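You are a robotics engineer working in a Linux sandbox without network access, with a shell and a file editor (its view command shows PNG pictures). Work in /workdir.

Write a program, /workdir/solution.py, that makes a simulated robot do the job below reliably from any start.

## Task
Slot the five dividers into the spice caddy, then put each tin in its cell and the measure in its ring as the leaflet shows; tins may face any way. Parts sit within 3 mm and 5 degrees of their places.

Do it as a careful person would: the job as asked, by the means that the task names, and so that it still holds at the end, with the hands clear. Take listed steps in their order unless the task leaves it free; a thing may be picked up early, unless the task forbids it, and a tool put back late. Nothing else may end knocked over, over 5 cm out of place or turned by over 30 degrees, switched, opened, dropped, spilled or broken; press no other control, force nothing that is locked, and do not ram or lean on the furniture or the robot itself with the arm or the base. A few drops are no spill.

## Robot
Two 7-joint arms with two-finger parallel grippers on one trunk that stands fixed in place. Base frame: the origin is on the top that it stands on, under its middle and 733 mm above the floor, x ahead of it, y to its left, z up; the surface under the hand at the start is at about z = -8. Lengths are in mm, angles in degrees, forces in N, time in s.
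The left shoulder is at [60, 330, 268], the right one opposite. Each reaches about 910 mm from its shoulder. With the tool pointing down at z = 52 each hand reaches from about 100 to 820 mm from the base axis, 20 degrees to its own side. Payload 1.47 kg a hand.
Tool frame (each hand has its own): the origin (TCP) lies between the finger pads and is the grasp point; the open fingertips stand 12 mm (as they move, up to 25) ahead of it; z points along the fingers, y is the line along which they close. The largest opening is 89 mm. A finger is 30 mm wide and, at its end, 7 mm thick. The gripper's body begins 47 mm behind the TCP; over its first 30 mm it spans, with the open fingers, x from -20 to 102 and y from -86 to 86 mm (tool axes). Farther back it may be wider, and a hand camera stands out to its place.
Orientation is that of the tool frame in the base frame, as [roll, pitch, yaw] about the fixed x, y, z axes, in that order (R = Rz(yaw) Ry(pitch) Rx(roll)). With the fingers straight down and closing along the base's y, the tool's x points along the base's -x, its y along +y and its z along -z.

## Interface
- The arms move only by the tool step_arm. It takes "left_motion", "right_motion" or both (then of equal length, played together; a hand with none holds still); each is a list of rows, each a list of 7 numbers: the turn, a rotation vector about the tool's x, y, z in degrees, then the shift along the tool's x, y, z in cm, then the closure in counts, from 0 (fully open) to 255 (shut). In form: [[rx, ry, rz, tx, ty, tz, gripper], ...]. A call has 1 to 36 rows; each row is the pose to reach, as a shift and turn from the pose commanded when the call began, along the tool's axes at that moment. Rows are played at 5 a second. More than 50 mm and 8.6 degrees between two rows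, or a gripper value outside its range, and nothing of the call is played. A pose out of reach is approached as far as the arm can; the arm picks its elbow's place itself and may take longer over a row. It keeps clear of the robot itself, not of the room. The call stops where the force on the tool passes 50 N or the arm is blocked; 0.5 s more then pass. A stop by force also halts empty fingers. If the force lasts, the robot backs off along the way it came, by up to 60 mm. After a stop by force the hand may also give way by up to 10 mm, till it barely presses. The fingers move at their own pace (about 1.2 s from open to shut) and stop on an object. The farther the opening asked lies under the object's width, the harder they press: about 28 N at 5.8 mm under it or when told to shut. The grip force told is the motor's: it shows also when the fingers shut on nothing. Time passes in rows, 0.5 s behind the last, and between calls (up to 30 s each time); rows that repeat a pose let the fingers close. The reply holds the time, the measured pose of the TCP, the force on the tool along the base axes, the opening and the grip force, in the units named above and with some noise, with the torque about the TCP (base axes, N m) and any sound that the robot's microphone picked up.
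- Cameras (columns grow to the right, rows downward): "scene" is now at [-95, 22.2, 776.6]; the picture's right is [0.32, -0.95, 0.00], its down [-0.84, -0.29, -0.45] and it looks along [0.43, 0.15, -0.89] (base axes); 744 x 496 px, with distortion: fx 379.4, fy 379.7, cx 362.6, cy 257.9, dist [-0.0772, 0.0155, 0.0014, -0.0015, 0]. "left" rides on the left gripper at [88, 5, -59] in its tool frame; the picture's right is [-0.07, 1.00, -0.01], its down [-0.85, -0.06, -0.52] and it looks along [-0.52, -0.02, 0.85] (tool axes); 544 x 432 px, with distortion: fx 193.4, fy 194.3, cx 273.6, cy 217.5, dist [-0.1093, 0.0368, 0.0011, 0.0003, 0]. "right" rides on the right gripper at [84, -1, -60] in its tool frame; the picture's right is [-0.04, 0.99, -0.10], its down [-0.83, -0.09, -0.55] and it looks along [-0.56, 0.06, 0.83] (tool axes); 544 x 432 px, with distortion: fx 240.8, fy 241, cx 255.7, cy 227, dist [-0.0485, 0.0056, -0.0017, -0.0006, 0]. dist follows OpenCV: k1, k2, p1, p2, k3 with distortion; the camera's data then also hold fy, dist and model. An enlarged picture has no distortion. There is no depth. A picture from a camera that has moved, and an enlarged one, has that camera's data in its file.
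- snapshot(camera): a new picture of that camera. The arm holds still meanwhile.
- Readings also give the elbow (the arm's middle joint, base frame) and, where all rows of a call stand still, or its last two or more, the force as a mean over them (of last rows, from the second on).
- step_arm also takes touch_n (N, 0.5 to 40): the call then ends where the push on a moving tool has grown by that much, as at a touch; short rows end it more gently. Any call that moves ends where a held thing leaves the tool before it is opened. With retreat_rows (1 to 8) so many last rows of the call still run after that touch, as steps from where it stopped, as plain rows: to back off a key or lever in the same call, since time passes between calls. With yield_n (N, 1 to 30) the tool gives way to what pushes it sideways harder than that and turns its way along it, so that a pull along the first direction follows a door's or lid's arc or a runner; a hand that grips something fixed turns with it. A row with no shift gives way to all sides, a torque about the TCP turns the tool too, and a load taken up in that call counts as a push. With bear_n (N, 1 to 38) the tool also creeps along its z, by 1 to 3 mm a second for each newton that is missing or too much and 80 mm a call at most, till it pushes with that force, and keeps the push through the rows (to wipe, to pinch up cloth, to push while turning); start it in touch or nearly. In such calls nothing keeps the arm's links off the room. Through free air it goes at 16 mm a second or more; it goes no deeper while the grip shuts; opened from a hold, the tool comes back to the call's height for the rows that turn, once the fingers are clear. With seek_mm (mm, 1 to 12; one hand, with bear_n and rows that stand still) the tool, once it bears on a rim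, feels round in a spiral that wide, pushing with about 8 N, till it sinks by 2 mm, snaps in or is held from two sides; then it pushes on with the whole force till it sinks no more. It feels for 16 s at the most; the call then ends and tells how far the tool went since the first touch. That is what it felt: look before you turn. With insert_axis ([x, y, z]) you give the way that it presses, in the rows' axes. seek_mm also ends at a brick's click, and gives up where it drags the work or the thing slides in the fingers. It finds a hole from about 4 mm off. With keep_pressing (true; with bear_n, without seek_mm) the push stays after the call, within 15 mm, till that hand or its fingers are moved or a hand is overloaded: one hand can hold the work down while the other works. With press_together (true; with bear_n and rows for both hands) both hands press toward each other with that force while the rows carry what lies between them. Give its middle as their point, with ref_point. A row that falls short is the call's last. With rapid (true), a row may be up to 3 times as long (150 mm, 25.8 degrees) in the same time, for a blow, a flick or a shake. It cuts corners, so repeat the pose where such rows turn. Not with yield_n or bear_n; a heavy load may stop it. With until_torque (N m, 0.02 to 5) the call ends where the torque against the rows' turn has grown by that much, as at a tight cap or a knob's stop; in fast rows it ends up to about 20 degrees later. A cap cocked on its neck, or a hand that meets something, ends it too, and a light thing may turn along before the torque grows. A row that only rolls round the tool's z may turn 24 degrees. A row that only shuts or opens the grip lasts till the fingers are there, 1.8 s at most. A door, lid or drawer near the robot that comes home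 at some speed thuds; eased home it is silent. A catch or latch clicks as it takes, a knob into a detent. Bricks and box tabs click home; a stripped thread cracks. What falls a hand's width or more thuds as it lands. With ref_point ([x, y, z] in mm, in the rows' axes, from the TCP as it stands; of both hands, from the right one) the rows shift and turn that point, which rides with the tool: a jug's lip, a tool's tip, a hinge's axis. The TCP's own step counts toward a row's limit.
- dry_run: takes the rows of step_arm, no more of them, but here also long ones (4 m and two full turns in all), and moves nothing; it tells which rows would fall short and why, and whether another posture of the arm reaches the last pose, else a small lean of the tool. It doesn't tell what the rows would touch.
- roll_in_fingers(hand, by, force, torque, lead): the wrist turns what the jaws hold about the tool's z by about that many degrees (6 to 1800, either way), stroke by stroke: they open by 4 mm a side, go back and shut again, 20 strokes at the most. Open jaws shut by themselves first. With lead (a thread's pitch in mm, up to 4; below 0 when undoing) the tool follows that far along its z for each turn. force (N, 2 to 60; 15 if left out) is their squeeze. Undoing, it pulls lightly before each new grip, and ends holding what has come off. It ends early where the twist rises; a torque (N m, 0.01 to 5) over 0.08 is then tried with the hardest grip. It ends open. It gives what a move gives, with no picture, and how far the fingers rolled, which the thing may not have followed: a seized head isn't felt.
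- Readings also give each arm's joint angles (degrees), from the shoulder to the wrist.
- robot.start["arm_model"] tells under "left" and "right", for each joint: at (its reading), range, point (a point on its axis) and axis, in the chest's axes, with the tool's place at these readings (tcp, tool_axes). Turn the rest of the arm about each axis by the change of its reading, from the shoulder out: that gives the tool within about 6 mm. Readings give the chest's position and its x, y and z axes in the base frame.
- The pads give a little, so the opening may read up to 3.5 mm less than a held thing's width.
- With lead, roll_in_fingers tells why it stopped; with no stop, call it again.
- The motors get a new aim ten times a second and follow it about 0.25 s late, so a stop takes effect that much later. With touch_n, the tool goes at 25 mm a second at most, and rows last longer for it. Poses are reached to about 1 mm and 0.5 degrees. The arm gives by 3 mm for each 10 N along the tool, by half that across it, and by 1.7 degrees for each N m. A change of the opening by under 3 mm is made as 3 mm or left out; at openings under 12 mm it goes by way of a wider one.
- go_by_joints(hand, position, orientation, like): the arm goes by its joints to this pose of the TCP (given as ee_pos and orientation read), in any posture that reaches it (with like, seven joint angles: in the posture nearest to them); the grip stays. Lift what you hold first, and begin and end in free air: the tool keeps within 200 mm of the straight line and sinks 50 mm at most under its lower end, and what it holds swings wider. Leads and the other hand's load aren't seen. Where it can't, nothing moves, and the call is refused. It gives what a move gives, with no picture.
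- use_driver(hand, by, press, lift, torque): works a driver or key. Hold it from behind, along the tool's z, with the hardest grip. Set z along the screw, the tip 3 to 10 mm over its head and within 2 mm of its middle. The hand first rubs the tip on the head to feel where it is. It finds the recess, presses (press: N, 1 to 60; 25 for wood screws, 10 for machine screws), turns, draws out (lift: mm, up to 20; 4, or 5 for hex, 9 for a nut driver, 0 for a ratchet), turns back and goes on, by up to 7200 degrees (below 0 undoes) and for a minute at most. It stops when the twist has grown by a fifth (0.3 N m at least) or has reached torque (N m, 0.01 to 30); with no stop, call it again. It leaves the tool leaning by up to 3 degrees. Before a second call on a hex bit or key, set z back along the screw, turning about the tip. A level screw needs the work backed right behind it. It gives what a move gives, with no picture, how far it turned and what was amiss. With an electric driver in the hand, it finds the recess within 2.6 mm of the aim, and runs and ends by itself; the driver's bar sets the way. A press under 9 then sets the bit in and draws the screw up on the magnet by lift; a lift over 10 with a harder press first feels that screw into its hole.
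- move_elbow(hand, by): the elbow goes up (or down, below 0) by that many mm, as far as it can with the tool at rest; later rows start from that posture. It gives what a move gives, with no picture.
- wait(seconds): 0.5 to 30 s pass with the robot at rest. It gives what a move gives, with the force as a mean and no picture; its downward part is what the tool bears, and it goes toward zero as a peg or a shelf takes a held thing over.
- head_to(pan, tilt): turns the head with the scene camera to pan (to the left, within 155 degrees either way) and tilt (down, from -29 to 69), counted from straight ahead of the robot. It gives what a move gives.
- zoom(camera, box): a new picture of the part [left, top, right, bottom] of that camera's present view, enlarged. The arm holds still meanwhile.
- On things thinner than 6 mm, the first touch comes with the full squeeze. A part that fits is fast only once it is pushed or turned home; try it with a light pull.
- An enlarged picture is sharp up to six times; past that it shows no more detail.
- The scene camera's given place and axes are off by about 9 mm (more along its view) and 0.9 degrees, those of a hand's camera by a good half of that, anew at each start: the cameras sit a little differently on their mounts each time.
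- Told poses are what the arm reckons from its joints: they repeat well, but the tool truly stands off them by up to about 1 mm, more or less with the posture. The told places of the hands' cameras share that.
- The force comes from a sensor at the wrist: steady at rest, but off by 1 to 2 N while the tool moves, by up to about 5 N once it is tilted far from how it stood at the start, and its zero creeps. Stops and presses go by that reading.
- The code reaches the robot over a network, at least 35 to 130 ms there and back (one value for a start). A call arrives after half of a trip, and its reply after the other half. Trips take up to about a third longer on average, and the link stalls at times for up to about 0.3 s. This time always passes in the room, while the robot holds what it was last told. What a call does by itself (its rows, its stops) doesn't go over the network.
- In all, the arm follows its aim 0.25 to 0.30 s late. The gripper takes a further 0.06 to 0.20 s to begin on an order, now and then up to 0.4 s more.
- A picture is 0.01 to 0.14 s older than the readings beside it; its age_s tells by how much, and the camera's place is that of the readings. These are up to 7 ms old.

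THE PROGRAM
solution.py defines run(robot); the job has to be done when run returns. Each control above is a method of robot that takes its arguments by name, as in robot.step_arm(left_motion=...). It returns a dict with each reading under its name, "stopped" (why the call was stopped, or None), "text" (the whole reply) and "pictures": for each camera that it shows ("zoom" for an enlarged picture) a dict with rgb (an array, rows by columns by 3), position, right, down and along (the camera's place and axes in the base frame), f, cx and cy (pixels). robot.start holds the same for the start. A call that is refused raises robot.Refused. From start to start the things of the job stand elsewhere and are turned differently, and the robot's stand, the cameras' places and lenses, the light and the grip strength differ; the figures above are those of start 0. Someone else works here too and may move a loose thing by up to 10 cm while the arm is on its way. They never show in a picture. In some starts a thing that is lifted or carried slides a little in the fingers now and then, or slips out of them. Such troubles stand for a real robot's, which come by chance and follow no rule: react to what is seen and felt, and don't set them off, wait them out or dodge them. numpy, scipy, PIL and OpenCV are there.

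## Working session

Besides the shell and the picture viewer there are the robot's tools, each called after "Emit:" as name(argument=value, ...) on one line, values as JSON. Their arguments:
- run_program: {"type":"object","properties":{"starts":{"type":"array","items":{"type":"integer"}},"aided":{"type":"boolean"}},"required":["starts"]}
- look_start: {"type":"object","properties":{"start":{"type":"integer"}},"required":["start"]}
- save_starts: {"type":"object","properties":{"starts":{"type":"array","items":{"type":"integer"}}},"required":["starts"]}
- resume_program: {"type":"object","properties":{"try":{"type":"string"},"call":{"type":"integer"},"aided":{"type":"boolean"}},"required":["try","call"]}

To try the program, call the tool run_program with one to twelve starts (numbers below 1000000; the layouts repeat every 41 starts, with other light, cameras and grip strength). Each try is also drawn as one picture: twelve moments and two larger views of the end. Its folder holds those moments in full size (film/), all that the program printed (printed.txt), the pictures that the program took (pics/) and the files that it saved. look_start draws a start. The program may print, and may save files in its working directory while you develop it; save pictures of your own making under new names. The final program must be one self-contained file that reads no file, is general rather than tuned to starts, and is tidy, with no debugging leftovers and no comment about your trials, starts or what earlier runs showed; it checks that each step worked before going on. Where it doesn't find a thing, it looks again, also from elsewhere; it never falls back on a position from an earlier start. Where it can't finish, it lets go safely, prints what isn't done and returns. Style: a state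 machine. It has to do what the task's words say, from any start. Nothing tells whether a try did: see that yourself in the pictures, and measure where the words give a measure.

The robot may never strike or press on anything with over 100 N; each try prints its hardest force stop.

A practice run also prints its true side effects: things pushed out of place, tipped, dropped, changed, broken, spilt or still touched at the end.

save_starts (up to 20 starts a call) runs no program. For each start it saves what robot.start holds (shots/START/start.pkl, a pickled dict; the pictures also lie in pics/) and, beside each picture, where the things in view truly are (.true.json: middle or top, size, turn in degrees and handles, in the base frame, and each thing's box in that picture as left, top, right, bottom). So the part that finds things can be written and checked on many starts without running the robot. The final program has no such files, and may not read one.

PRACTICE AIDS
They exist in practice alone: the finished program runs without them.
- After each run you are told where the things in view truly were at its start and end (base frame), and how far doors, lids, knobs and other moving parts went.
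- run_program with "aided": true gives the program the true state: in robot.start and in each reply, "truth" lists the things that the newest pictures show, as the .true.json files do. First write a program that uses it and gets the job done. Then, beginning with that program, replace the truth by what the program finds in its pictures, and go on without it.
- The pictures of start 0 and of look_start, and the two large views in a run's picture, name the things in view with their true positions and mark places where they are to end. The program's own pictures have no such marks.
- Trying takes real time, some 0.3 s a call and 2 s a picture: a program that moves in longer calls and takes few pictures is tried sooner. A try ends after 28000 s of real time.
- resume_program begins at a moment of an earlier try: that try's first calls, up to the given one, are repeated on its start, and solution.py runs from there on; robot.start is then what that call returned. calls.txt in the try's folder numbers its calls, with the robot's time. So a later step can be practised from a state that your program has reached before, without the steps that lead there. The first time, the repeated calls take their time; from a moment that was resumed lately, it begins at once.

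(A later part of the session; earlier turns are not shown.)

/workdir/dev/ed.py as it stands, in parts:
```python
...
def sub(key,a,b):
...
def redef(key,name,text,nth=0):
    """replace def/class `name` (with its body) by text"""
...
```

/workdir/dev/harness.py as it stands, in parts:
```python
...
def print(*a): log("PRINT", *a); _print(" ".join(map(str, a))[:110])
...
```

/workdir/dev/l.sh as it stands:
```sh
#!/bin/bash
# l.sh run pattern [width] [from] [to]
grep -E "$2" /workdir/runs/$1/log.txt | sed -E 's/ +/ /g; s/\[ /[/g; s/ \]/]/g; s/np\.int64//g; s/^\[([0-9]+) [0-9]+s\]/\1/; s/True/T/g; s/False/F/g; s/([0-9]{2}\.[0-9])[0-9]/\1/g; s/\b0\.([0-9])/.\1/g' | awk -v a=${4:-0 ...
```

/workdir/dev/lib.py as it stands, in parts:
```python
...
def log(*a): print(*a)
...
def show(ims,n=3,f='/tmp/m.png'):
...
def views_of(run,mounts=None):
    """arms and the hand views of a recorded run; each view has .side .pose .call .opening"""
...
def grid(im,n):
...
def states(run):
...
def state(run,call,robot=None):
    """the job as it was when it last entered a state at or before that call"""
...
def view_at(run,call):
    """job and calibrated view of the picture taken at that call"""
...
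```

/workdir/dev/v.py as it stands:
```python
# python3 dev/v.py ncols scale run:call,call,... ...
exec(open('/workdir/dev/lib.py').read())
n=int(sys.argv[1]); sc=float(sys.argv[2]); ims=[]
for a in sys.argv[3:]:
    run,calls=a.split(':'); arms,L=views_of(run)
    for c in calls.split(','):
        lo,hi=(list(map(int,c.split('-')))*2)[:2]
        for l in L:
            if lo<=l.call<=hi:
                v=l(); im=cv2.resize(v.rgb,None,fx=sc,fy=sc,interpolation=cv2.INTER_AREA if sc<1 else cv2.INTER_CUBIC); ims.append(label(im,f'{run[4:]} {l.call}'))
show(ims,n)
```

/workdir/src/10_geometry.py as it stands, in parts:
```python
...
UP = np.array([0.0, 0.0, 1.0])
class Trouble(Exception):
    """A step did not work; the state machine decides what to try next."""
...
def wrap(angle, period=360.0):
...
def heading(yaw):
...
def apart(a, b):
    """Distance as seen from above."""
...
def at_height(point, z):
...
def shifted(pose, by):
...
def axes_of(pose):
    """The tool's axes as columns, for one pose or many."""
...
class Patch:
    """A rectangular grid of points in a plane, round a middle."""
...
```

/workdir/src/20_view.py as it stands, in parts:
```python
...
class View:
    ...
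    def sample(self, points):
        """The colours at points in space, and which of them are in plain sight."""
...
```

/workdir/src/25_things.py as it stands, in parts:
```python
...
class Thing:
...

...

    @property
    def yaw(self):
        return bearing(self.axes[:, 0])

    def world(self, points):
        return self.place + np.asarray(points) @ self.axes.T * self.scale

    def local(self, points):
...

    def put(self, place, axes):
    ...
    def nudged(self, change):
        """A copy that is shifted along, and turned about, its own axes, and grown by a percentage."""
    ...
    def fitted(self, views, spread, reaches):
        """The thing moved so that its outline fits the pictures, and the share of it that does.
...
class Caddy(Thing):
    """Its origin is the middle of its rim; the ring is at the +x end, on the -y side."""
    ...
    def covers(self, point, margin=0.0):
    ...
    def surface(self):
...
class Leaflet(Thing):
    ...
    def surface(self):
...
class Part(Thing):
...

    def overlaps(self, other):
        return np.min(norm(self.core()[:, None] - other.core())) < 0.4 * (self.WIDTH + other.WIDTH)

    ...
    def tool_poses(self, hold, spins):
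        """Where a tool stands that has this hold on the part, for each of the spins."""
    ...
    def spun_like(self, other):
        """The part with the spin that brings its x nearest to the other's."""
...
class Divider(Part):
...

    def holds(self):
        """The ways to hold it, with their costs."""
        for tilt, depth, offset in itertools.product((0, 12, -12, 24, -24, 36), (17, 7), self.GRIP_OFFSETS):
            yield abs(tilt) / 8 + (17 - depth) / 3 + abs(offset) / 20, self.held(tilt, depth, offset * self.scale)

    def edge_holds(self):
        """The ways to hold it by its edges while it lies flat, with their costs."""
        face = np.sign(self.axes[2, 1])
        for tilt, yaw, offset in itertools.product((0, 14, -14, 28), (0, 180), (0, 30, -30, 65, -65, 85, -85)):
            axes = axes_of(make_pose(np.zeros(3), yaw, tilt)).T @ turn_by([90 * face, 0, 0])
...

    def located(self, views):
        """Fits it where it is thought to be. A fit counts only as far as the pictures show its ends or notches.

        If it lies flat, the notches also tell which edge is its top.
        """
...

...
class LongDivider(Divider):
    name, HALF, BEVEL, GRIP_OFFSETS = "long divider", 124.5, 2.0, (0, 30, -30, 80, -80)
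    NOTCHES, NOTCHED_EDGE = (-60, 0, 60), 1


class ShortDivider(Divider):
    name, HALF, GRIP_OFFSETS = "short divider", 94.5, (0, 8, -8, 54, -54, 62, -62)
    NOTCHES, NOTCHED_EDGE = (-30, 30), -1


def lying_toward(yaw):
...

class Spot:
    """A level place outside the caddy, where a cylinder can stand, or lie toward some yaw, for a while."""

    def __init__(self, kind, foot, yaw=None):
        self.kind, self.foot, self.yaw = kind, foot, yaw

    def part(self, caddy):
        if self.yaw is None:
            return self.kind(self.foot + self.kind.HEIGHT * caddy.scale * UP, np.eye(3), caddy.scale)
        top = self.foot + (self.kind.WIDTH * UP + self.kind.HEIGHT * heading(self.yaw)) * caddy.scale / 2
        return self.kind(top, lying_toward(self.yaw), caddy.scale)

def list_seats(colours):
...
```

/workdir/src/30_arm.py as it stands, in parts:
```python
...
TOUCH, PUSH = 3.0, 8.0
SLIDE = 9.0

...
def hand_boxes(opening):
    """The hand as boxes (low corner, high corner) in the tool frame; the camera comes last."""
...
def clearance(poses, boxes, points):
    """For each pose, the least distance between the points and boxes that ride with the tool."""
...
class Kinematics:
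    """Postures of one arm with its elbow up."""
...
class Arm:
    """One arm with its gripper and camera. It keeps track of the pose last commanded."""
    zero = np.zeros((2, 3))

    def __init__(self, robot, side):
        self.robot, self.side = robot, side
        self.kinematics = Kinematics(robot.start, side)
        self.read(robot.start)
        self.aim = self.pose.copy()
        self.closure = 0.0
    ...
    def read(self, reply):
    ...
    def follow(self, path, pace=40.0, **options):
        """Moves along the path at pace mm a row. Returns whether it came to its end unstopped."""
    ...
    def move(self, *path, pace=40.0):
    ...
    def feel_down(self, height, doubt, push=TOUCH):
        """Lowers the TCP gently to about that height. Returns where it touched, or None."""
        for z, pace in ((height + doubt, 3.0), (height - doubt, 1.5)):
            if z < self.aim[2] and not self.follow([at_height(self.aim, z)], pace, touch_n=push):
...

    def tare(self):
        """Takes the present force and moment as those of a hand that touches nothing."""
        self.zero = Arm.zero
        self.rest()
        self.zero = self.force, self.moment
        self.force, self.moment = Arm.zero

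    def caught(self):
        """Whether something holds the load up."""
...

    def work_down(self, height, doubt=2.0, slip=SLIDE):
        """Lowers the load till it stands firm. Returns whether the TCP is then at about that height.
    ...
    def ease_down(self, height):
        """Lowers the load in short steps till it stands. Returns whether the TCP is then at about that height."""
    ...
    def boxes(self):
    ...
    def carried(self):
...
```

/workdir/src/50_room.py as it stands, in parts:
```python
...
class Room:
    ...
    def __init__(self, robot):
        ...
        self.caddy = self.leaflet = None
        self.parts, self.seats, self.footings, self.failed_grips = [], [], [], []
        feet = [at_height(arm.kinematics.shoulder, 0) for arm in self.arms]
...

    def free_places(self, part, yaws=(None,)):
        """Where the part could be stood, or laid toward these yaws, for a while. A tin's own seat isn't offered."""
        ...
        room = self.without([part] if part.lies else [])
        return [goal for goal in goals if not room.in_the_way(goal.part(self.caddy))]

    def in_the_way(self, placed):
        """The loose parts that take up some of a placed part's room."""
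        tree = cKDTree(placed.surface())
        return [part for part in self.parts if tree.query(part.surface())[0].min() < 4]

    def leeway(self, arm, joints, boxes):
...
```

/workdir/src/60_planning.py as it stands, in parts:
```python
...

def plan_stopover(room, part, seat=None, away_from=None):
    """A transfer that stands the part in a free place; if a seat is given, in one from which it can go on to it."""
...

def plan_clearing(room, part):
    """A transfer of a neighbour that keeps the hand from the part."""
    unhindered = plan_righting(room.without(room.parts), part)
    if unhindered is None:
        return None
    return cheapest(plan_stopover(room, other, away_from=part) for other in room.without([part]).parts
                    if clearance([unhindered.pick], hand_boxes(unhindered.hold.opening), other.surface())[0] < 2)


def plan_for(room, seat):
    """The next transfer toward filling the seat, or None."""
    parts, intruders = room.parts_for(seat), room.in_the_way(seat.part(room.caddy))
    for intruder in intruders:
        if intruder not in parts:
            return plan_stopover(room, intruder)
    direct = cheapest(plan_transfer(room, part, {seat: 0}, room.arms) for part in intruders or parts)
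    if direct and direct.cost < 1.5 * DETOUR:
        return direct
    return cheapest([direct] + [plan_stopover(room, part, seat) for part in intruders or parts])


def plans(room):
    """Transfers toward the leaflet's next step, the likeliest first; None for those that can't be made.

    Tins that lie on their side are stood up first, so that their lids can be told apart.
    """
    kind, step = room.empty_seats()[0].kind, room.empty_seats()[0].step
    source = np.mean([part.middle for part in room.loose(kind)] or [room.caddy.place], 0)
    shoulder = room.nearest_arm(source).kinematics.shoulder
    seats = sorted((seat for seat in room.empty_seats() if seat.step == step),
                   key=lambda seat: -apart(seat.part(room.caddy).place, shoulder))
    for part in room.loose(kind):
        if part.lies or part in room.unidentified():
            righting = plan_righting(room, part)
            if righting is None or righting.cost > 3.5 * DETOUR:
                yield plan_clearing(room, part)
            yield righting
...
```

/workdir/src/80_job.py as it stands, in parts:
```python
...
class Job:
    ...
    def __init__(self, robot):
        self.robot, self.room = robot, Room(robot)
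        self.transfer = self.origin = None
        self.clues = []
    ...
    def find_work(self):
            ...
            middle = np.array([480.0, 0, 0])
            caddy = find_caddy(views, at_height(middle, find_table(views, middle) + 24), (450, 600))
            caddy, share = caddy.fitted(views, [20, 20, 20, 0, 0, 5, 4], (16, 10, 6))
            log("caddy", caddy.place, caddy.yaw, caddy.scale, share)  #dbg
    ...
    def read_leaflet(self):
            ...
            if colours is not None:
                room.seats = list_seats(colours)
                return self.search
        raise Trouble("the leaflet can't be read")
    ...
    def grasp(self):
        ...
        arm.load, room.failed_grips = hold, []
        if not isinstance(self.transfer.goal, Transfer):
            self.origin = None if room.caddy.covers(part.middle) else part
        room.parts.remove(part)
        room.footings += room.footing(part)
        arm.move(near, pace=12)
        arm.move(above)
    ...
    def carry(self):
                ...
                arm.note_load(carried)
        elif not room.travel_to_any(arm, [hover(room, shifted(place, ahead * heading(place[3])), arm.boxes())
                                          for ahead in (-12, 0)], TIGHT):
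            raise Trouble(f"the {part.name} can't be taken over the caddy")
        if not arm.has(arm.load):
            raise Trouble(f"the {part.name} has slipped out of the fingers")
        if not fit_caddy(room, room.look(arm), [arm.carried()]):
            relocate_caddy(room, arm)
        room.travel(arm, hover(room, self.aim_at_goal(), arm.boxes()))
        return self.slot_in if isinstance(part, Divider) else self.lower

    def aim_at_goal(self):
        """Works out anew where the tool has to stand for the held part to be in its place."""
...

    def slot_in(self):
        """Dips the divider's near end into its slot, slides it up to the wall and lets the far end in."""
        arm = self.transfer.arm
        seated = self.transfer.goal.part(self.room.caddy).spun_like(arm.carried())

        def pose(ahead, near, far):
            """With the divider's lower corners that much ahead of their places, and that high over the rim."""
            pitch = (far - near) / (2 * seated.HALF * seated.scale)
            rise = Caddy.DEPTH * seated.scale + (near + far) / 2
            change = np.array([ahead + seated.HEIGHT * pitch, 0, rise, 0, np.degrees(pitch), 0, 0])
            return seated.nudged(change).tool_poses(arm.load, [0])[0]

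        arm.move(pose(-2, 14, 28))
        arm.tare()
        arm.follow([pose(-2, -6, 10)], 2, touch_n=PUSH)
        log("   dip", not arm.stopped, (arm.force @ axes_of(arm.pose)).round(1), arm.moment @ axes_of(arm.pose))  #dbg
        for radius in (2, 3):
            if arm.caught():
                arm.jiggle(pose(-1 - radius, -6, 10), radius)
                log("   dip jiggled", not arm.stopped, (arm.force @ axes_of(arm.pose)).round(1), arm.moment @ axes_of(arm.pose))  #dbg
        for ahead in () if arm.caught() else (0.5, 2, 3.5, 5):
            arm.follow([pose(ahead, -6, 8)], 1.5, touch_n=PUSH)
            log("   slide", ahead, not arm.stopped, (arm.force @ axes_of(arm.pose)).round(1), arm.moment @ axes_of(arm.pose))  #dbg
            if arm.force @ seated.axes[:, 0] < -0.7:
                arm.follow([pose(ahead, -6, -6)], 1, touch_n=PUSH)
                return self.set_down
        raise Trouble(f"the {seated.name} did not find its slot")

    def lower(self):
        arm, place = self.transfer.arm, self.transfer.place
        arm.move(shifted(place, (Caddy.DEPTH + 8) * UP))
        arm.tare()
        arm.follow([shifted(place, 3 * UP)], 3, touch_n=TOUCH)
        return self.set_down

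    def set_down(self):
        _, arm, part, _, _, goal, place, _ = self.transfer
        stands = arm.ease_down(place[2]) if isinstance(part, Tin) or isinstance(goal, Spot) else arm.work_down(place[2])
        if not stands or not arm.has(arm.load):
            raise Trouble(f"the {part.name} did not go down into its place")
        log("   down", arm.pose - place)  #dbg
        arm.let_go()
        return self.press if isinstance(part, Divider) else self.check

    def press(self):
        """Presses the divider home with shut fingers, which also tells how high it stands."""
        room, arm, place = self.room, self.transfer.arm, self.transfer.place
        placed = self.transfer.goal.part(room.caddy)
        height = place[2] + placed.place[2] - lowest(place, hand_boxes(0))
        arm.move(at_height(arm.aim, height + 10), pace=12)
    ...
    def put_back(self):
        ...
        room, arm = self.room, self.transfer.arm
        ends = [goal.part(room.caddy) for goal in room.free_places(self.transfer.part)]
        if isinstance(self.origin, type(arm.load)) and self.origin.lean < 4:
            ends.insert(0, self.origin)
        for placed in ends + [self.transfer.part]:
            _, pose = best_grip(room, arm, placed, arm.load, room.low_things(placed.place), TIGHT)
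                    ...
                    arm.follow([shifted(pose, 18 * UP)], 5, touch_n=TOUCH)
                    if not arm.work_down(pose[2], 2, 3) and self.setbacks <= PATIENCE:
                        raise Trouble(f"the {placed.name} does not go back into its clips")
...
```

View /tmp/m.png

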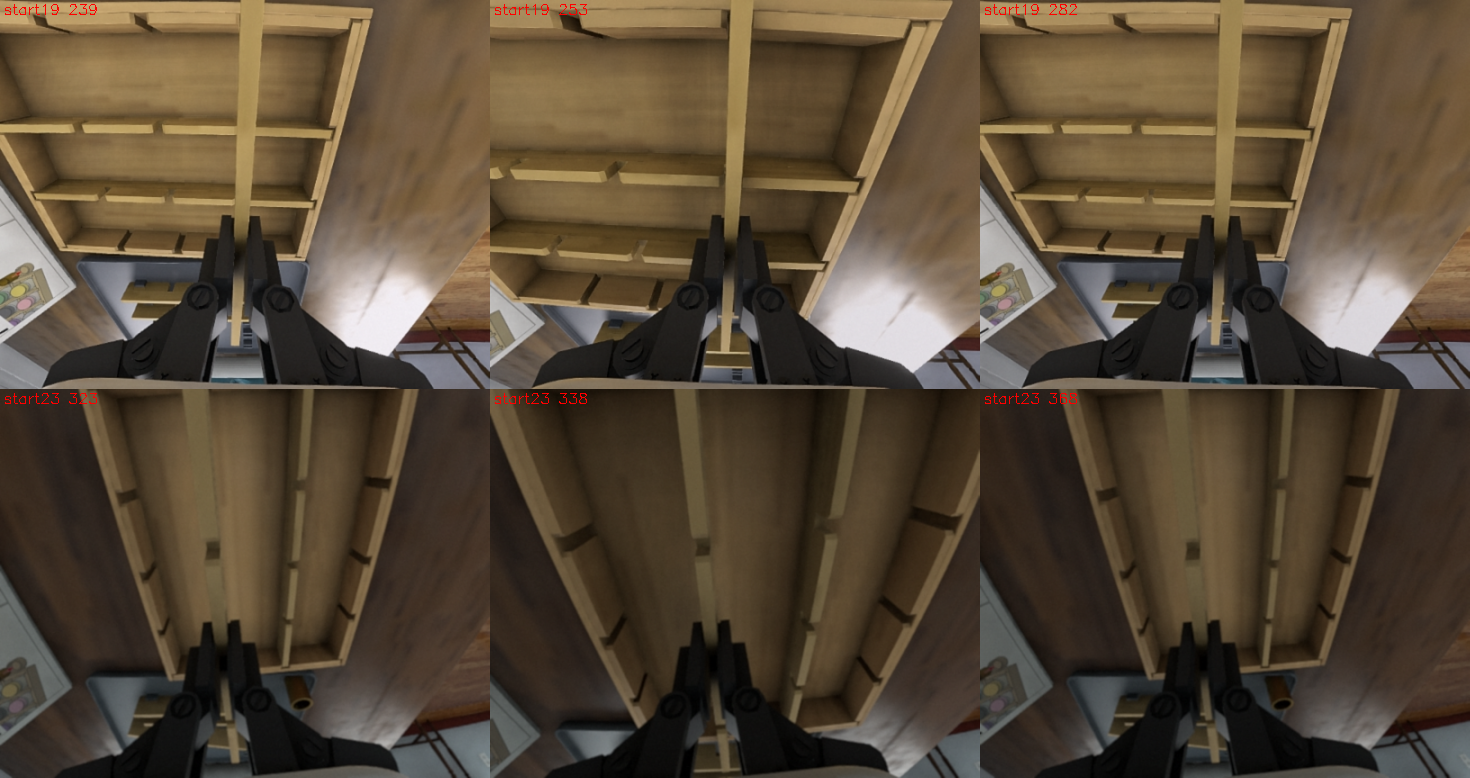

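```bash
cd /workdir && cat > /tmp/t.py <<'EOF'
exec(open('/workdir/dev/lib.py').read())
import glob
for run in sorted(glob.glob('/workdir/runs/02[1236]_*')):
    run=os.path.basename(run)
    if os.path.exists(f'/workdir/runs/{run}/first.txt') or not os.path.exists(f'/workdir/runs/{run}/log.txt'): continue
    try: arms,L=views_of(run)
    except Exception as e: print(run,e); continue
    lines=open(f'/workdir/runs/{run}/log.txt').read().split('\n')
    end=[int(l[1:].split()[0]) for l in lines if '] caddy' in l][0]
    cal=[l for l in lines if '] calibrated' in l][0]; z=float(cal.split('[')[2].split(']')[0].split()[2])
    V=[l() for l in L if l.call<=end]
    middle=np.array([480.,0,0]); zs=np.arange(-300.,100,6); A=[]
    for zz in zs:
        mean,count=blend(V,Patch(at_height(middle,zz),(450,750),6).points,texture); A.append(np.sum(count*mean[...,0]**2-mean[...,1]))
    A=np.array(A); pk=[(zs[i],int(A[i])) for i in np.argsort(-A) if A[i]>=A[max(i-1,0):i+2].max()][:3]
    print(run,len(V),'table',round(z-38),pk,[l.split('caddy')[1] for l in lines if '] caddy' in l][0])
EOF
python3 /tmp/t.py 2>&1 | sed 's/np.float64//g'
```

```text
021_start10 6 table -183 [((-168.0), 36172), ((-24.0), 7116)]  [ 581.07  -54.89 -138.74] 77.63 0.96 0.42
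021_start13 6 table -6 [((6.0), 20009), ((-114.0), 2699), ((-102.0), 2526)]  [296.08 116.01  32.74] 8.61 0.99 0.62
021_start22 6 table -9 [((6.0), 19301), ((-252.0), 2639), ((-168.0), 1451)]  [303.75 231.58  27.4 ] 98.06 1.02 0.66
021_start28 6 table -175 [((-150.0), 27193), ((-300.0), 7066), ((-12.0), 3488)]  [ 569.59   45.73 -125.72] 158.93 0.95 0.52
021_start37 6 table -182 [((-168.0), 41392), ((-18.0), 7770), ((96.0), 1831)]  [ 665.25  -90.53 -147.08] 10.5 1.04 0.77
021_start8 6 table -177 [((-144.0), 41233), ((-6.0), 7038), ((6.0), 7023)]  [ 635.24   12.88 -136.11] 166.21 1.04 0.81
022_start11 6 table -8 [((0.0), 20928), ((-252.0), 3065)]  [287.95 178.25  20.82] 109.98 0.94 0.65
022_start15 6 table -175 [((-150.0), 32659), ((12.0), 4817)]  [ 601.56   -9.16 -129.56] 171.16 1.01 0.57
022_start20 6 table -179 [((-162.0), 37405), ((0.0), 6577)]  [ 523.9    -0.24 -133.21] 76.86 0.98 0.68
022_start22 6 table -9 [((6.0), 19186), ((-246.0), 2714), ((-264.0), 2559)]  [303.7  231.6   27.52] 98.0 1.02 0.76
022_start32 6 table -4 [((6.0), 19126), ((96.0), 5462), ((-192.0), 4937)]  [291.65 369.59  31.16] -6.45 1.01 0.9
022_start37 6 table -182 [((-168.0), 41310), ((-12.0), 7779), ((90.0), 1852)]  [ 665.17  -90.53 -146.72] 10.47 1.04 0.76
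022_start38 6 table -185 [((-168.0), 45093), ((-18.0), 6881)]  [ 560.6    25.42 -148.42] 167.51 0.96 0.63
022_start40 6 table -184 [((-156.0), 47984), ((-30.0), 10095), ((6.0), 9790)]  [ 564.62 -176.49 -139.15] 5.05 0.93 0.84
022_start5 6 table -1 [((12.0), 19029), ((-144.0), 5555), ((-120.0), 5542)]  [308.56 137.98  17.81] 173.96 1.11 0.59
023_start15 6 table -175 [((-156.0), 32584), ((6.0), 4855)]  [ 602.21   -9.47 -129.92] 171.11 1.01 0.58
023_start20 6 table -180 [((-162.0), 42875), ((-6.0), 6941)]  [ 526.61    7.19 -141.44] 76.95 0.98 0.69
023_start22 6 table -9 [((6.0), 19343), ((-246.0), 2834), ((-264.0), 2699)]  [302.12 232.3   27.38] 97.96 1.01 0.75
023_start37 6 table -182 [((-162.0), 41307), ((-12.0), 7935), ((96.0), 1799)]  [ 665.07  -90.42 -146.88] 10.48 1.04 0.77
023_start38 6 table -185 [((-168.0), 44841), ((-18.0), 6832)]  [ 561.06   25.28 -148.39] 167.49 0.96 0.67
023_start40 6 table -183 [((-156.0), 47983), ((-30.0), 10134), ((6.0), 9749)]  [ 563.75 -176.75 -140.66] 5.1 0.94 0.84
026_start19 6 table -181 [((-150.0), 25240), ((0.0), 5577)]  [ 605.39  -10.19 -120.06] 163.5 0.95 0.49
026_start21 6 table -183 [((-156.0), 48000), ((-6.0), 7391)]  [ 603.67   -9.22 -144.21] 21.67 1.01 0.8
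026_start23 6 table -184 [((-162.0), 30769), ((-24.0), 6635)]  [ 593.58  -85.49 -100.61] 110.77 0.86 0.61
026_start24 6 table -177 [((-168.0), 32913), ((-18.0), 7333)]  [ 597.67  -88.77 -154.96] 0.3 1.0 0.45
026_start25 6 table -179 [((-168.0), 45514), ((-12.0), 8747), ((84.0), 1966)]  [ 545.46 -141.61 -146.35] 174.46 0.96 0.78
026_start26 6 table -8 [((12.0), 17003), ((-258.0), 2200), ((-180.0), 1896)]  [379.11  23.    27.98] 158.27 1.01 0.49
```

```bash
cd /workdir && cat > /tmp/t.py <<'EOF'
exec(open('/workdir/dev/lib.py').read())
import glob
log=lambda *a:None
for run in sorted(glob.glob('/workdir/runs/02[126]_*')):
    run=os.path.basename(run)
    if os.path.exists(f'/workdir/runs/{run}/first.txt') or not os.path.exists(f'/workdir/runs/{run}/log.txt'): continue
    arms,L=views_of(run)
    lines=open(f'/workdir/runs/{run}/log.txt').read().split('\n')
    end=[int(l[1:].split()[0]) for l in lines if '] caddy' in l][0]; e2=[int(l[1:].split()[0]) for l in lines if '] rough' in l][0]
    V=[l() for l in L if l.call<=end]; W=[l() for l in L if end<l.call<=e2]
    middle=np.array([480.,0,0])
    c=find_caddy(V,at_height(middle,find_table(V,middle)+20),(450,600))
    c,s=c.fitted(V,[20,20,0,0,0,5,4],(16,10,6))
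    d,t=c.fitted(W,[20,20,20,0,0,5,6,*MOUNT_SPREAD],(16,10,5,2.5,1.5))
    print(run,round(s,2),round(t,2),(c.place-d.place).round(),round(c.scale-d.scale,3))
EOF
python3 /tmp/t.py 2>&1 | sed 's/np.float64//g'
```

```text
021_start10 0.37 1.0 [ 4. -0. -3.] 0.037
021_start13 0.59 1.0 [-0.  3. -6.] 0.017
021_start22 0.67 0.96 [ 2.  2. -3.] 0.001
021_start28 0.53 1.0 [4. 3. 7.] -0.05
021_start37 0.77 0.91 [-3. -2. -4.] 0.006
021_start8 0.58 1.0 [-4. -1. 15.] -0.02
022_start11 0.73 1.0 [ 1. -4. -9.] 0.012
022_start15 0.57 1.0 [ 1. -6.  8.] -0.0
022_start20 0.65 0.91 [ 2.  7. -0.] 0.011
022_start22 0.76 1.0 [ 2.  1. -3.] 0.003
022_start32 0.83 1.0 [-3.  8. -9.] 0.048
022_start37 0.76 0.89 [-3. -2. -4.] 0.006
022_start38 0.64 0.97 [4. 2. 1.] 0.001
022_start40 0.78 1.0 [ 4. -2. 10.] -0.016
022_start5 0.42 1.0 [ 9.  3. -4.] -0.013
026_start19 0.37 1.0 [ 6. -0. 14.] -0.079
026_start21 0.82 1.0 [ 5.  2. 10.] 0.008
026_start23 0.51 0.98 [8. 7. 4.] -0.015
026_start24 0.52 0.95 [-2.  5. -8.] -0.026
026_start25 0.77 1.0 [ 2. -1. -7.] 0.003
026_start26 0.59 0.97 [ 7. -4.  1.] 0.028
```

```bash
cd /workdir && cat > /tmp/t.py <<'EOF'
exec(open('/workdir/dev/lib.py').read())
ims=[]
j0=state('026_start25',157); p=j0.transfer.part; print(p.place,p.yaw,p.scale,j0.room.table)
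for c in (180,183):
    job,arm,v=view_at('026_start25',c)
    for dz in (-28,-20):
        im=v.sample(Patch(p.world([0,20,dz]),(135,50),0.2,p.axes[:,0]*p.scale,p.axes[:,1]*p.scale).points)[0]
        im=grid(im[:,25:],50); ims.append(im)
show(ims[1::2]+ims[:1],1)
EOF
python3 /tmp/t.py
```

```text
[ 505.74 -488.66 -146.55] 165.16706974915587 0.9665092280959627 -177.42678176559482
```

View /tmp/m.png

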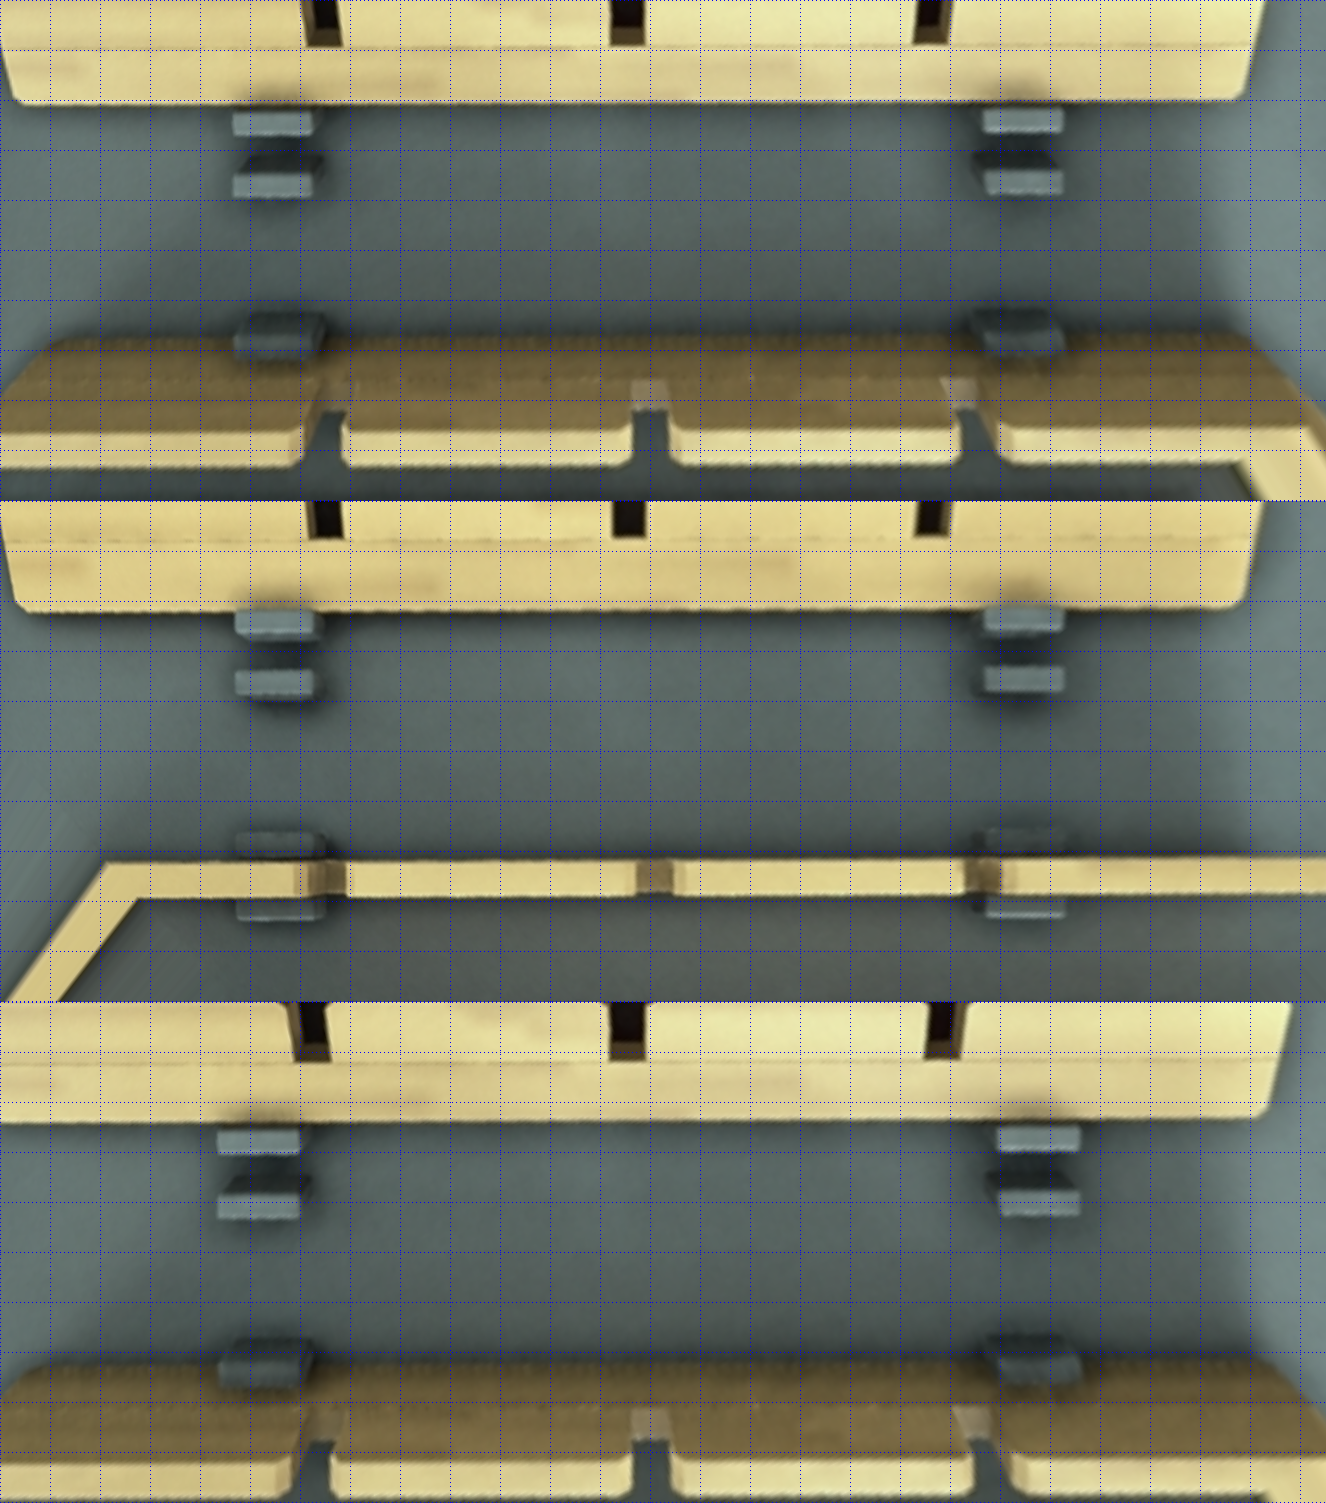

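```bash
cd /workdir && dev/l.sh 026_start23 "close" 60 0 480; dev/l.sh 026_start21 "close" 60 0 320;  python3 dev/v.py 3 0.85 026_start23:270-286,420-428 026_start21:150-160 026_start19:222-228
```

```text
276 close [-.98 .39 .08] .09 1.0
315 close [.08 .53 -.36] .14 1.0
360 close [.4 -.17 .31] .17 1.0
397 close [-.31 .01 -.39] .65 1.0
433 close [-.92 .29 .1] .31 1.0
470 close [-.7 -.69 1.46] .08 1.0
157 close [.27 .01 -.36] .2 1.0
198 close [-.67 .08 -.57] .1 1.0
237 close [-.65 -.13 -1.13] .23 1.0
269 close [-.06 .38 .57] .47 1.0
305 close [.02 .42 .75] .41 1.0
```

View /tmp/m.png

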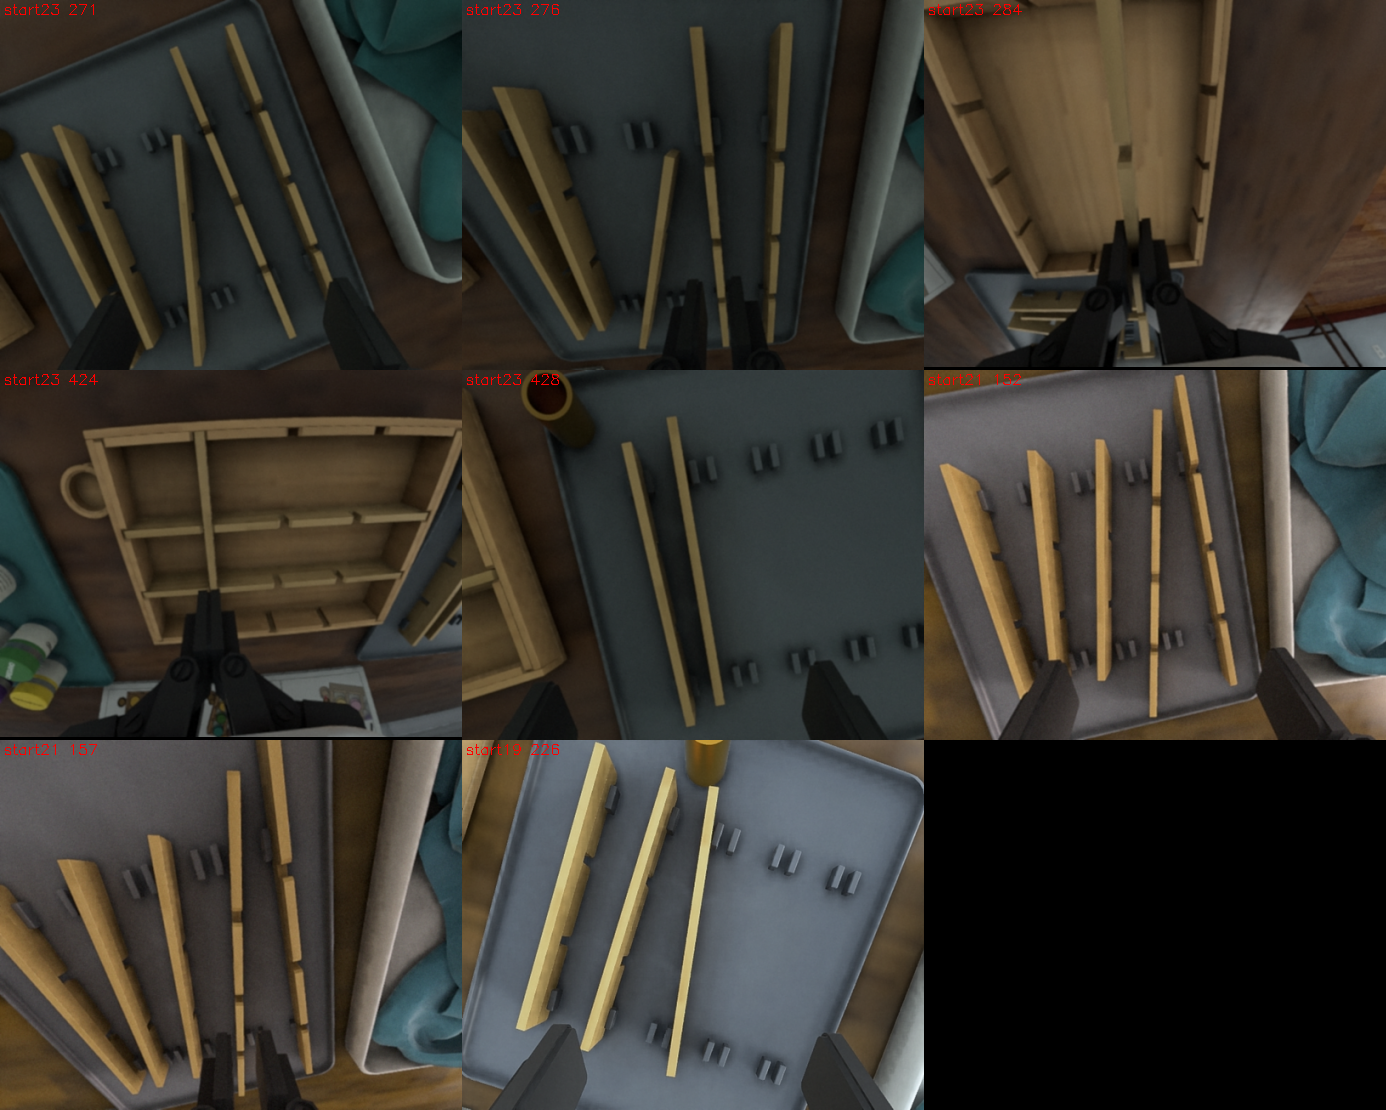

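```bash
cd /workdir && cp -r src /tmp/src_026 && mkdir -p dev/old && cp -r src dev/old/src_026 && cat > /tmp/e.py <<'EOF'
exec(open('/workdir/dev/ed.py').read())
# first sight of the caddy
sub('80','find_table(views, middle) + 24)','find_table(views, middle) + 20)')
sub('80','caddy.fitted(views, [20, 20, 20, 0, 0, 5, 4], (16, 10, 6))','caddy.fitted(views, [20, 20, 0, 0, 0, 5, 4], (16, 10, 6))')
sub('80','''                room.seats = list_seats(colours)
''','''                room.seats, self.setbacks = list_seats(colours), 0
''')
sub('30','(height - doubt, 1.5)):','(height - doubt, 1.0)):')
# zero
sub('30','''    """One arm with its gripper and camera. It keeps track of the pose last commanded."""
    zero = np.zeros((2, 3))
''','''    """One arm with its gripper and camera. It keeps track of the pose last commanded."""
''')
sub('30','''        self.kinematics = Kinematics(robot.start, side)
''','''        self.kinematics = Kinematics(robot.start, side)
        self.zero = np.zeros((2, 3))
''')
redef('30','tare','''
    def tare(self):
        """Takes the present force and moment as those of a hand that touches nothing."""
        self.rest()
        self.zero = self.zero + np.array([self.force, self.moment])
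        self.force, self.moment = np.zeros((2, 3))
''')
# things
sub('25','''    @property
    def lean(self):''','''    @property
    def foot(self):
        return at_height(self.middle, self.surface()[:, 2].min())

    @property
    def lean(self):''')
sub('25','''    def overlaps(self, other):''','''    def gap_to(self, other):
        return cKDTree(self.surface()).query(other.surface())[0].min()

    def overlaps(self, other):''')
sub('25','''        face = np.sign(self.axes[2, 1])
        for tilt, yaw, offset in itertools.product((0, 14, -14, 28), (0, 180), (0, 30, -30, 65, -65, 85, -85)):''','''        face = np.sign(self.axes[2, 1])
        for tilt, yaw, offset in itertools.product((0, 14, -14, 28), (0, 180), self.grip_offsets()):''')
sub('25','''    def holds(self):
        """The ways to hold it, with their costs."""
        for tilt, depth, offset in itertools.product((0, 12, -12, 24, -24, 36), (17, 7), self.GRIP_OFFSETS):''','''    def grip_offsets(self):
        return [0] + [side * offset for offset in self.GRIP_OFFSETS for side in (1, -1)]

    def holds(self):
        """The ways to hold it, with their costs."""
        for tilt, depth, offset in itertools.product((0, 12, -12, 24, -24, 36), (17, 7), self.grip_offsets()):''')
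sub('25','(0, 30, -30, 80, -80)','(30, 80, 112)')
sub('25','(0, 8, -8, 54, -54, 62, -62)','(8, 30, 54, 62, 82)')
sub('25','''    def located(self, views):
        """Fits it where it is thought to be. A fit counts''','''    def instead_of(self, other, yaws):
        """A list with the divider as it would stand where another part stood, if there is room for it."""
        fits = isinstance(other, Divider) and not other.lies and other.HALF >= self.HALF
        return [self.put(other.place, other.axes)] if fits else []

    def located(self, views):
        """Fits it where it is thought to be. A fit counts''')
sub('25','''    def located(self, views):
        """Fits it where it is thought to be.

        It keeps''','''    def instead_of(self, other, yaws):
        """The cylinder as it would stand, or lie toward each of the yaws, where another one was."""
        if not isinstance(other, Cylinder):
            return []
        if not yaws:
            return [self.put(other.foot + self.HEIGHT * self.scale * UP, np.eye(3))]
        middle = other.foot + self.WIDTH * self.scale / 2 * UP
        return [self.put(middle + self.HEIGHT * self.scale / 2 * heading(yaw), lying_toward(yaw)) for yaw in yaws]

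    def located(self, views):
        """Fits it where it is thought to be.

        It keeps''')
redef('25','Spot','''
class Spot:
    """A level place outside the caddy, where a part can stay for a while."""

    def __init__(self, placed):
        self.placed = placed

    def part(self, caddy):
        return self.placed
''')
# room
sub('50','self.parts, self.seats, self.footings, self.failed_grips','self.parts, self.seats, self.lifted, self.failed_grips')
redef('50','footing','''
    def rests_level(self, part):
        """Whether the part stands or lies on a level spot outside the caddy."""
        return abs(wrap(part.lean, 90)) < 4 and part.foot[2] < self.table + 10 and not self.caddy.covers(part.foot, 45)
''')
redef('50','free_places','''
    def free_places(self, part, yaws=()):
        """Where the part could stand, or lie toward these yaws, for a while. A tin's own seat isn't offered."""
        goals = [Spot(placed) for other in filter(self.rests_level, [part] + self.lifted[::-1])
                 for placed in part.instead_of(other, yaws)]
        if isinstance(part, Cylinder) and not yaws:
            goals += [seat for seat in self.empty_seats(type(part))
                      if seat.colour is None or part not in self.parts_for(seat)]
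        room = self.without([part] if part.lies else [])
        return [goal for goal in goals if not room.in_the_way(goal.part(self.caddy))]
''')
redef('50','in_the_way','''
    def in_the_way(self, placed):
        """The loose parts that take up some of a placed part's room."""
        return [part for part in self.parts if part.gap_to(placed) < 4]
''')
# planning
redef('60','plan_stopover','''
def plan_stopover(room, part, seat=None, allowed=bool):
    """A transfer that stands the part in a free place; if a seat is given, in one from which it can go on to it."""
    goals = {}
    for goal in room.free_places(part):
        placed = goal.part(room.caddy)
        onward = seat and plan_transfer(room.without([part]), placed, {seat: 0}, room.arms)
        if allowed(placed) and (onward or not seat):
            goals[goal] = DETOUR + (onward.cost if seat else 0) + (7 - goal.step if goal in room.seats else 0)
    return plan_transfer(room, part, goals, room.arms, final=False)
''')
redef('60','plan_clearing','''
def plan_clearing(room, part):
    """A transfer of a neighbour that touches the part or keeps the hand from it."""
    unhindered = plan_righting(room.without(room.parts), part)

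    def gap(other):
        if unhindered is None:
            return part.gap_to(other) - 4
        return clearance([unhindered.pick], hand_boxes(unhindered.hold.opening), other.surface())[0]

    return cheapest(plan_stopover(room, other, allowed=lambda placed: gap(placed) > placed.WIDTH / 2 + 5)
                    for other in room.without([part]).parts if gap(other) < 2)


def rightings(room, kind):
    """Transfers toward standing up the parts of a kind that have fallen, or whose lids can't be seen."""
    for part in room.loose(kind):
        if part.lies or part in room.unidentified():
            righting = plan_righting(room, part)
            if righting is None or righting.cost > 3.5 * DETOUR:
                yield plan_clearing(room, part)
            yield righting
''')
redef('60','plans','''
def plans(room):
    """Transfers toward the leaflet's next step, the likeliest first; None for those that can't be made.

    Fallen tins come first, so that their lids can be told apart; fallen dividers last, when there is more room.
    """
    kind, step = room.empty_seats()[0].kind, room.empty_seats()[0].step
    source = np.mean([part.middle for part in room.loose(kind)] or [room.caddy.place], 0)
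    shoulder = room.nearest_arm(source).kinematics.shoulder
    seats = sorted((seat for seat in room.empty_seats() if seat.step == step),
                   key=lambda seat: -apart(seat.part(room.caddy).place, shoulder))
    ways = [rightings(room, kind), (plan_for(room, seat) for seat in seats)]
    clearings = (plan_clearing(room, part) for seat in seats for part in room.parts_for(seat))
    return itertools.chain(*(ways[::-1] if issubclass(kind, Divider) else ways), clearings)
''')
# job
sub('80','self.transfer = self.origin = None','self.transfer = None')
sub('80','''        if not isinstance(self.transfer.goal, Transfer):
            self.origin = None if room.caddy.covers(part.middle) else part
        room.parts.remove(part)
        room.footings += room.footing(part)
''','''        room.parts.remove(part)
        room.lifted.append(part)
''')
sub('80','''        ends = [goal.part(room.caddy) for goal in room.free_places(self.transfer.part)]
        if isinstance(self.origin, type(arm.load)) and self.origin.lean < 4:
            ends.insert(0, self.origin)
''','''        ends = [goal.part(room.caddy) for goal in room.free_places(self.transfer.part)]
''')
EOF
python3 /tmp/e.py; grep -n "origin\|footing" src/*.py
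```

```text
src/25_things.py:86:    """Its origin is the middle of its rim; the ring is at the +x end, on the -y side."""
src/25_things.py:126:    """A sheet that leans back on a stand. The origin is the middle of its foot; x is its right."""
src/25_things.py:151:    """A thing that goes into the caddy. Its origin is the middle of its top.
```

```bash
cd /workdir && cat > /tmp/e.py <<'EOF'
exec(open('/workdir/dev/ed.py').read())
sub('80','''        elif not room.travel_to_any(arm, [hover(room, shifted(place, ahead * heading(place[3])), arm.boxes())
                                          for ahead in (-12, 0)], TIGHT):
            raise Trouble(f"the {part.name} can't be taken over the caddy")
        if not arm.has(arm.load):
            raise Trouble(f"the {part.name} has slipped out of the fingers")
        if not fit_caddy(room, room.look(arm), [arm.carried()]):
            relocate_caddy(room, arm)
        room.travel(arm, hover(room, self.aim_at_goal(), arm.boxes()))
        return self.slot_in if isinstance(part, Divider) else self.lower
''','''        elif not room.travel_to_any(arm, [hover(room, shifted(place, ahead * heading(place[3])), arm.boxes())
                                          for ahead in (-12, 0)], TIGHT):
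            raise Trouble(f"the {part.name} can't be taken over its place")
        if not arm.has(arm.load):
            raise Trouble(f"the {part.name} has slipped out of the fingers")
        seating = isinstance(self.transfer.goal, Seat)
        if seating and not fit_caddy(room, room.look(arm), [arm.carried()]):
            relocate_caddy(room, arm)
        room.travel(arm, hover(room, self.aim_at_goal(), arm.boxes()))
        return self.slot_in if seating and isinstance(part, Divider) else self.lower
''')
redef('80','slot_in','''
    def slot_in(self):
        """Dips the divider's near end, feels for its slot, slides it up to the slot's back and lets the far end in."""
        arm = self.transfer.arm
        seated = self.transfer.goal.part(self.room.caddy).spun_like(arm.carried())

        def pose(ahead, aside, near=-6, far=9):
            """With the divider's lower corners that far from their places, and that high over the rim."""
            pitch = (far - near) / (2 * seated.HALF * seated.scale)
            rise = Caddy.DEPTH * seated.scale + (near + far) / 2
            change = np.array([ahead + seated.HEIGHT * pitch, aside, rise, 0, np.degrees(pitch), 0, 0])
            return seated.nudged(change).tool_poses(arm.load, [0])[0]

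        def pushed_back(*path):
            arm.follow(path, 1.5, touch_n=PUSH)
            log("   slide", aside, not arm.stopped, (arm.force @ axes_of(arm.pose)).round(1), arm.moment @ axes_of(arm.pose))  #dbg
            return PUSH if arm.stopped else -arm.force @ seated.axes[:, 0]

        arm.move(pose(-7.5, 0, 14, 29))
        arm.tare()
        arm.follow([pose(-7.5, 0)], 2, touch_n=PUSH)
        log("   dip", not arm.stopped, (arm.force @ axes_of(arm.pose)).round(1), arm.moment @ axes_of(arm.pose))  #dbg
        for aside in (0, -1.4, 1.4, -2.8, 2.8):
            if pushed_back(pose(-7.5, aside), pose(-1.5, aside)) < 1.5 and not arm.caught():
                for ahead in (0.5, 2, 3.5, 5):
                    if pushed_back(pose(ahead, aside)) > 0.7:
                        arm.follow([pose(ahead, aside, far=-6)], 1, touch_n=PUSH)
                        return self.set_down
                break
        raise Trouble(f"the {seated.name} did not find its slot")
''')
redef('80','lower','''
    def lower(self):
        arm, place = self.transfer.arm, self.transfer.place
        arm.move(shifted(place, (Caddy.DEPTH + 8) * UP))
        arm.tare()
        arm.follow([shifted(place, (12 if isinstance(arm.load, Divider) else 3) * UP)], 3, touch_n=TOUCH)
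        return self.set_down
''')
redef('80','set_down','''
    def set_down(self):
        _, arm, part, _, _, goal, place, _ = self.transfer
        seating = isinstance(goal, Seat)
        if isinstance(part, Divider) or isinstance(part, Measure) and seating:
            stands = arm.work_down(place[2], SLIDE if seating else CLIP_PLAY)
        else:
            stands = arm.ease_down(place[2])
        if not stands or not arm.has(arm.load):
            raise Trouble(f"the {part.name} did not go down into its place")
        log("   down", arm.pose - place)  #dbg
        arm.let_go()
        return self.press if seating and isinstance(part, Divider) else self.check
''')
sub('80','arm.work_down(pose[2], 2, 3)','arm.work_down(pose[2], CLIP_PLAY)')
sub('30','SLIDE = 9.0','SLIDE, CLIP_PLAY = 9.0, 3.0')
sub('30','def work_down(self, height, doubt=2.0, slip=SLIDE):','def work_down(self, height, slip, doubt=2.0):')
EOF
python3 /tmp/e.py; cat > /tmp/t.py <<'EOF'
exec(open('/workdir/dev/lib.py').read())
def up(job,run,upto):
    job.room.lifted=[state(run,n).transfer.part for n,name,_ in states(run) if name=='grasp' and n<upto]
job=state('026_start25',215); up(job,'026_start25',215); room=job.room
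def sh(t): print(t and (round(t.cost,1),t.arm.side,t.part.name,t.pick,t.place,type(t.goal).__name__,t.hold.place))
t=time.time()
for p in plans(room): sh(p); print(time.time()-t)
job=state('025_start17',1293); up(job,'025_start17',1293); room=job.room
print([(p.name,p.middle,p.lean,room.caddy.local(p.middle),p.axes[:,2]@room.caddy.axes) for p in room.parts],room.leaflet.local(room.parts[0].middle))
for p in plans(room): sh(p); print(time.time()-t)
EOF
python3 /tmp/t.py
```

```text
None
0.2800109386444092
(np.float64(14.9), 'right', 'short divider', array([ 517.53, -447.26, -127.4 ,  -14.89,    0.1 ,   -0.  ]), array([ 494.04, -530.5 , -128.93,  -15.13,    0.32,    0.  ]), 'Spot', array([ 0. ,  0. , 17.6]))
6.094443321228027
None
6.0944554805755615
(np.float64(14.9), 'right', 'short divider', array([ 517.53, -447.26, -127.4 ,  -14.89,    0.1 ,   -0.  ]), array([ 494.04, -530.5 , -128.93,  -15.13,    0.32,    0.  ]), 'Spot', array([ 0. ,  0. , 17.6]))
9.340716361999512
[('measure', array([ 692.56,   18.42, -165.95]), np.float64(91.91919775137609), array([  49.91, -156.67,  -23.78]), array([ 0.88,  0.47, -0.03]))] [  26.64 -282.27   15.41]
None
184.87551879882812
None
184.87553334236145
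None
208.97924852371216
None
295.69180369377136
```

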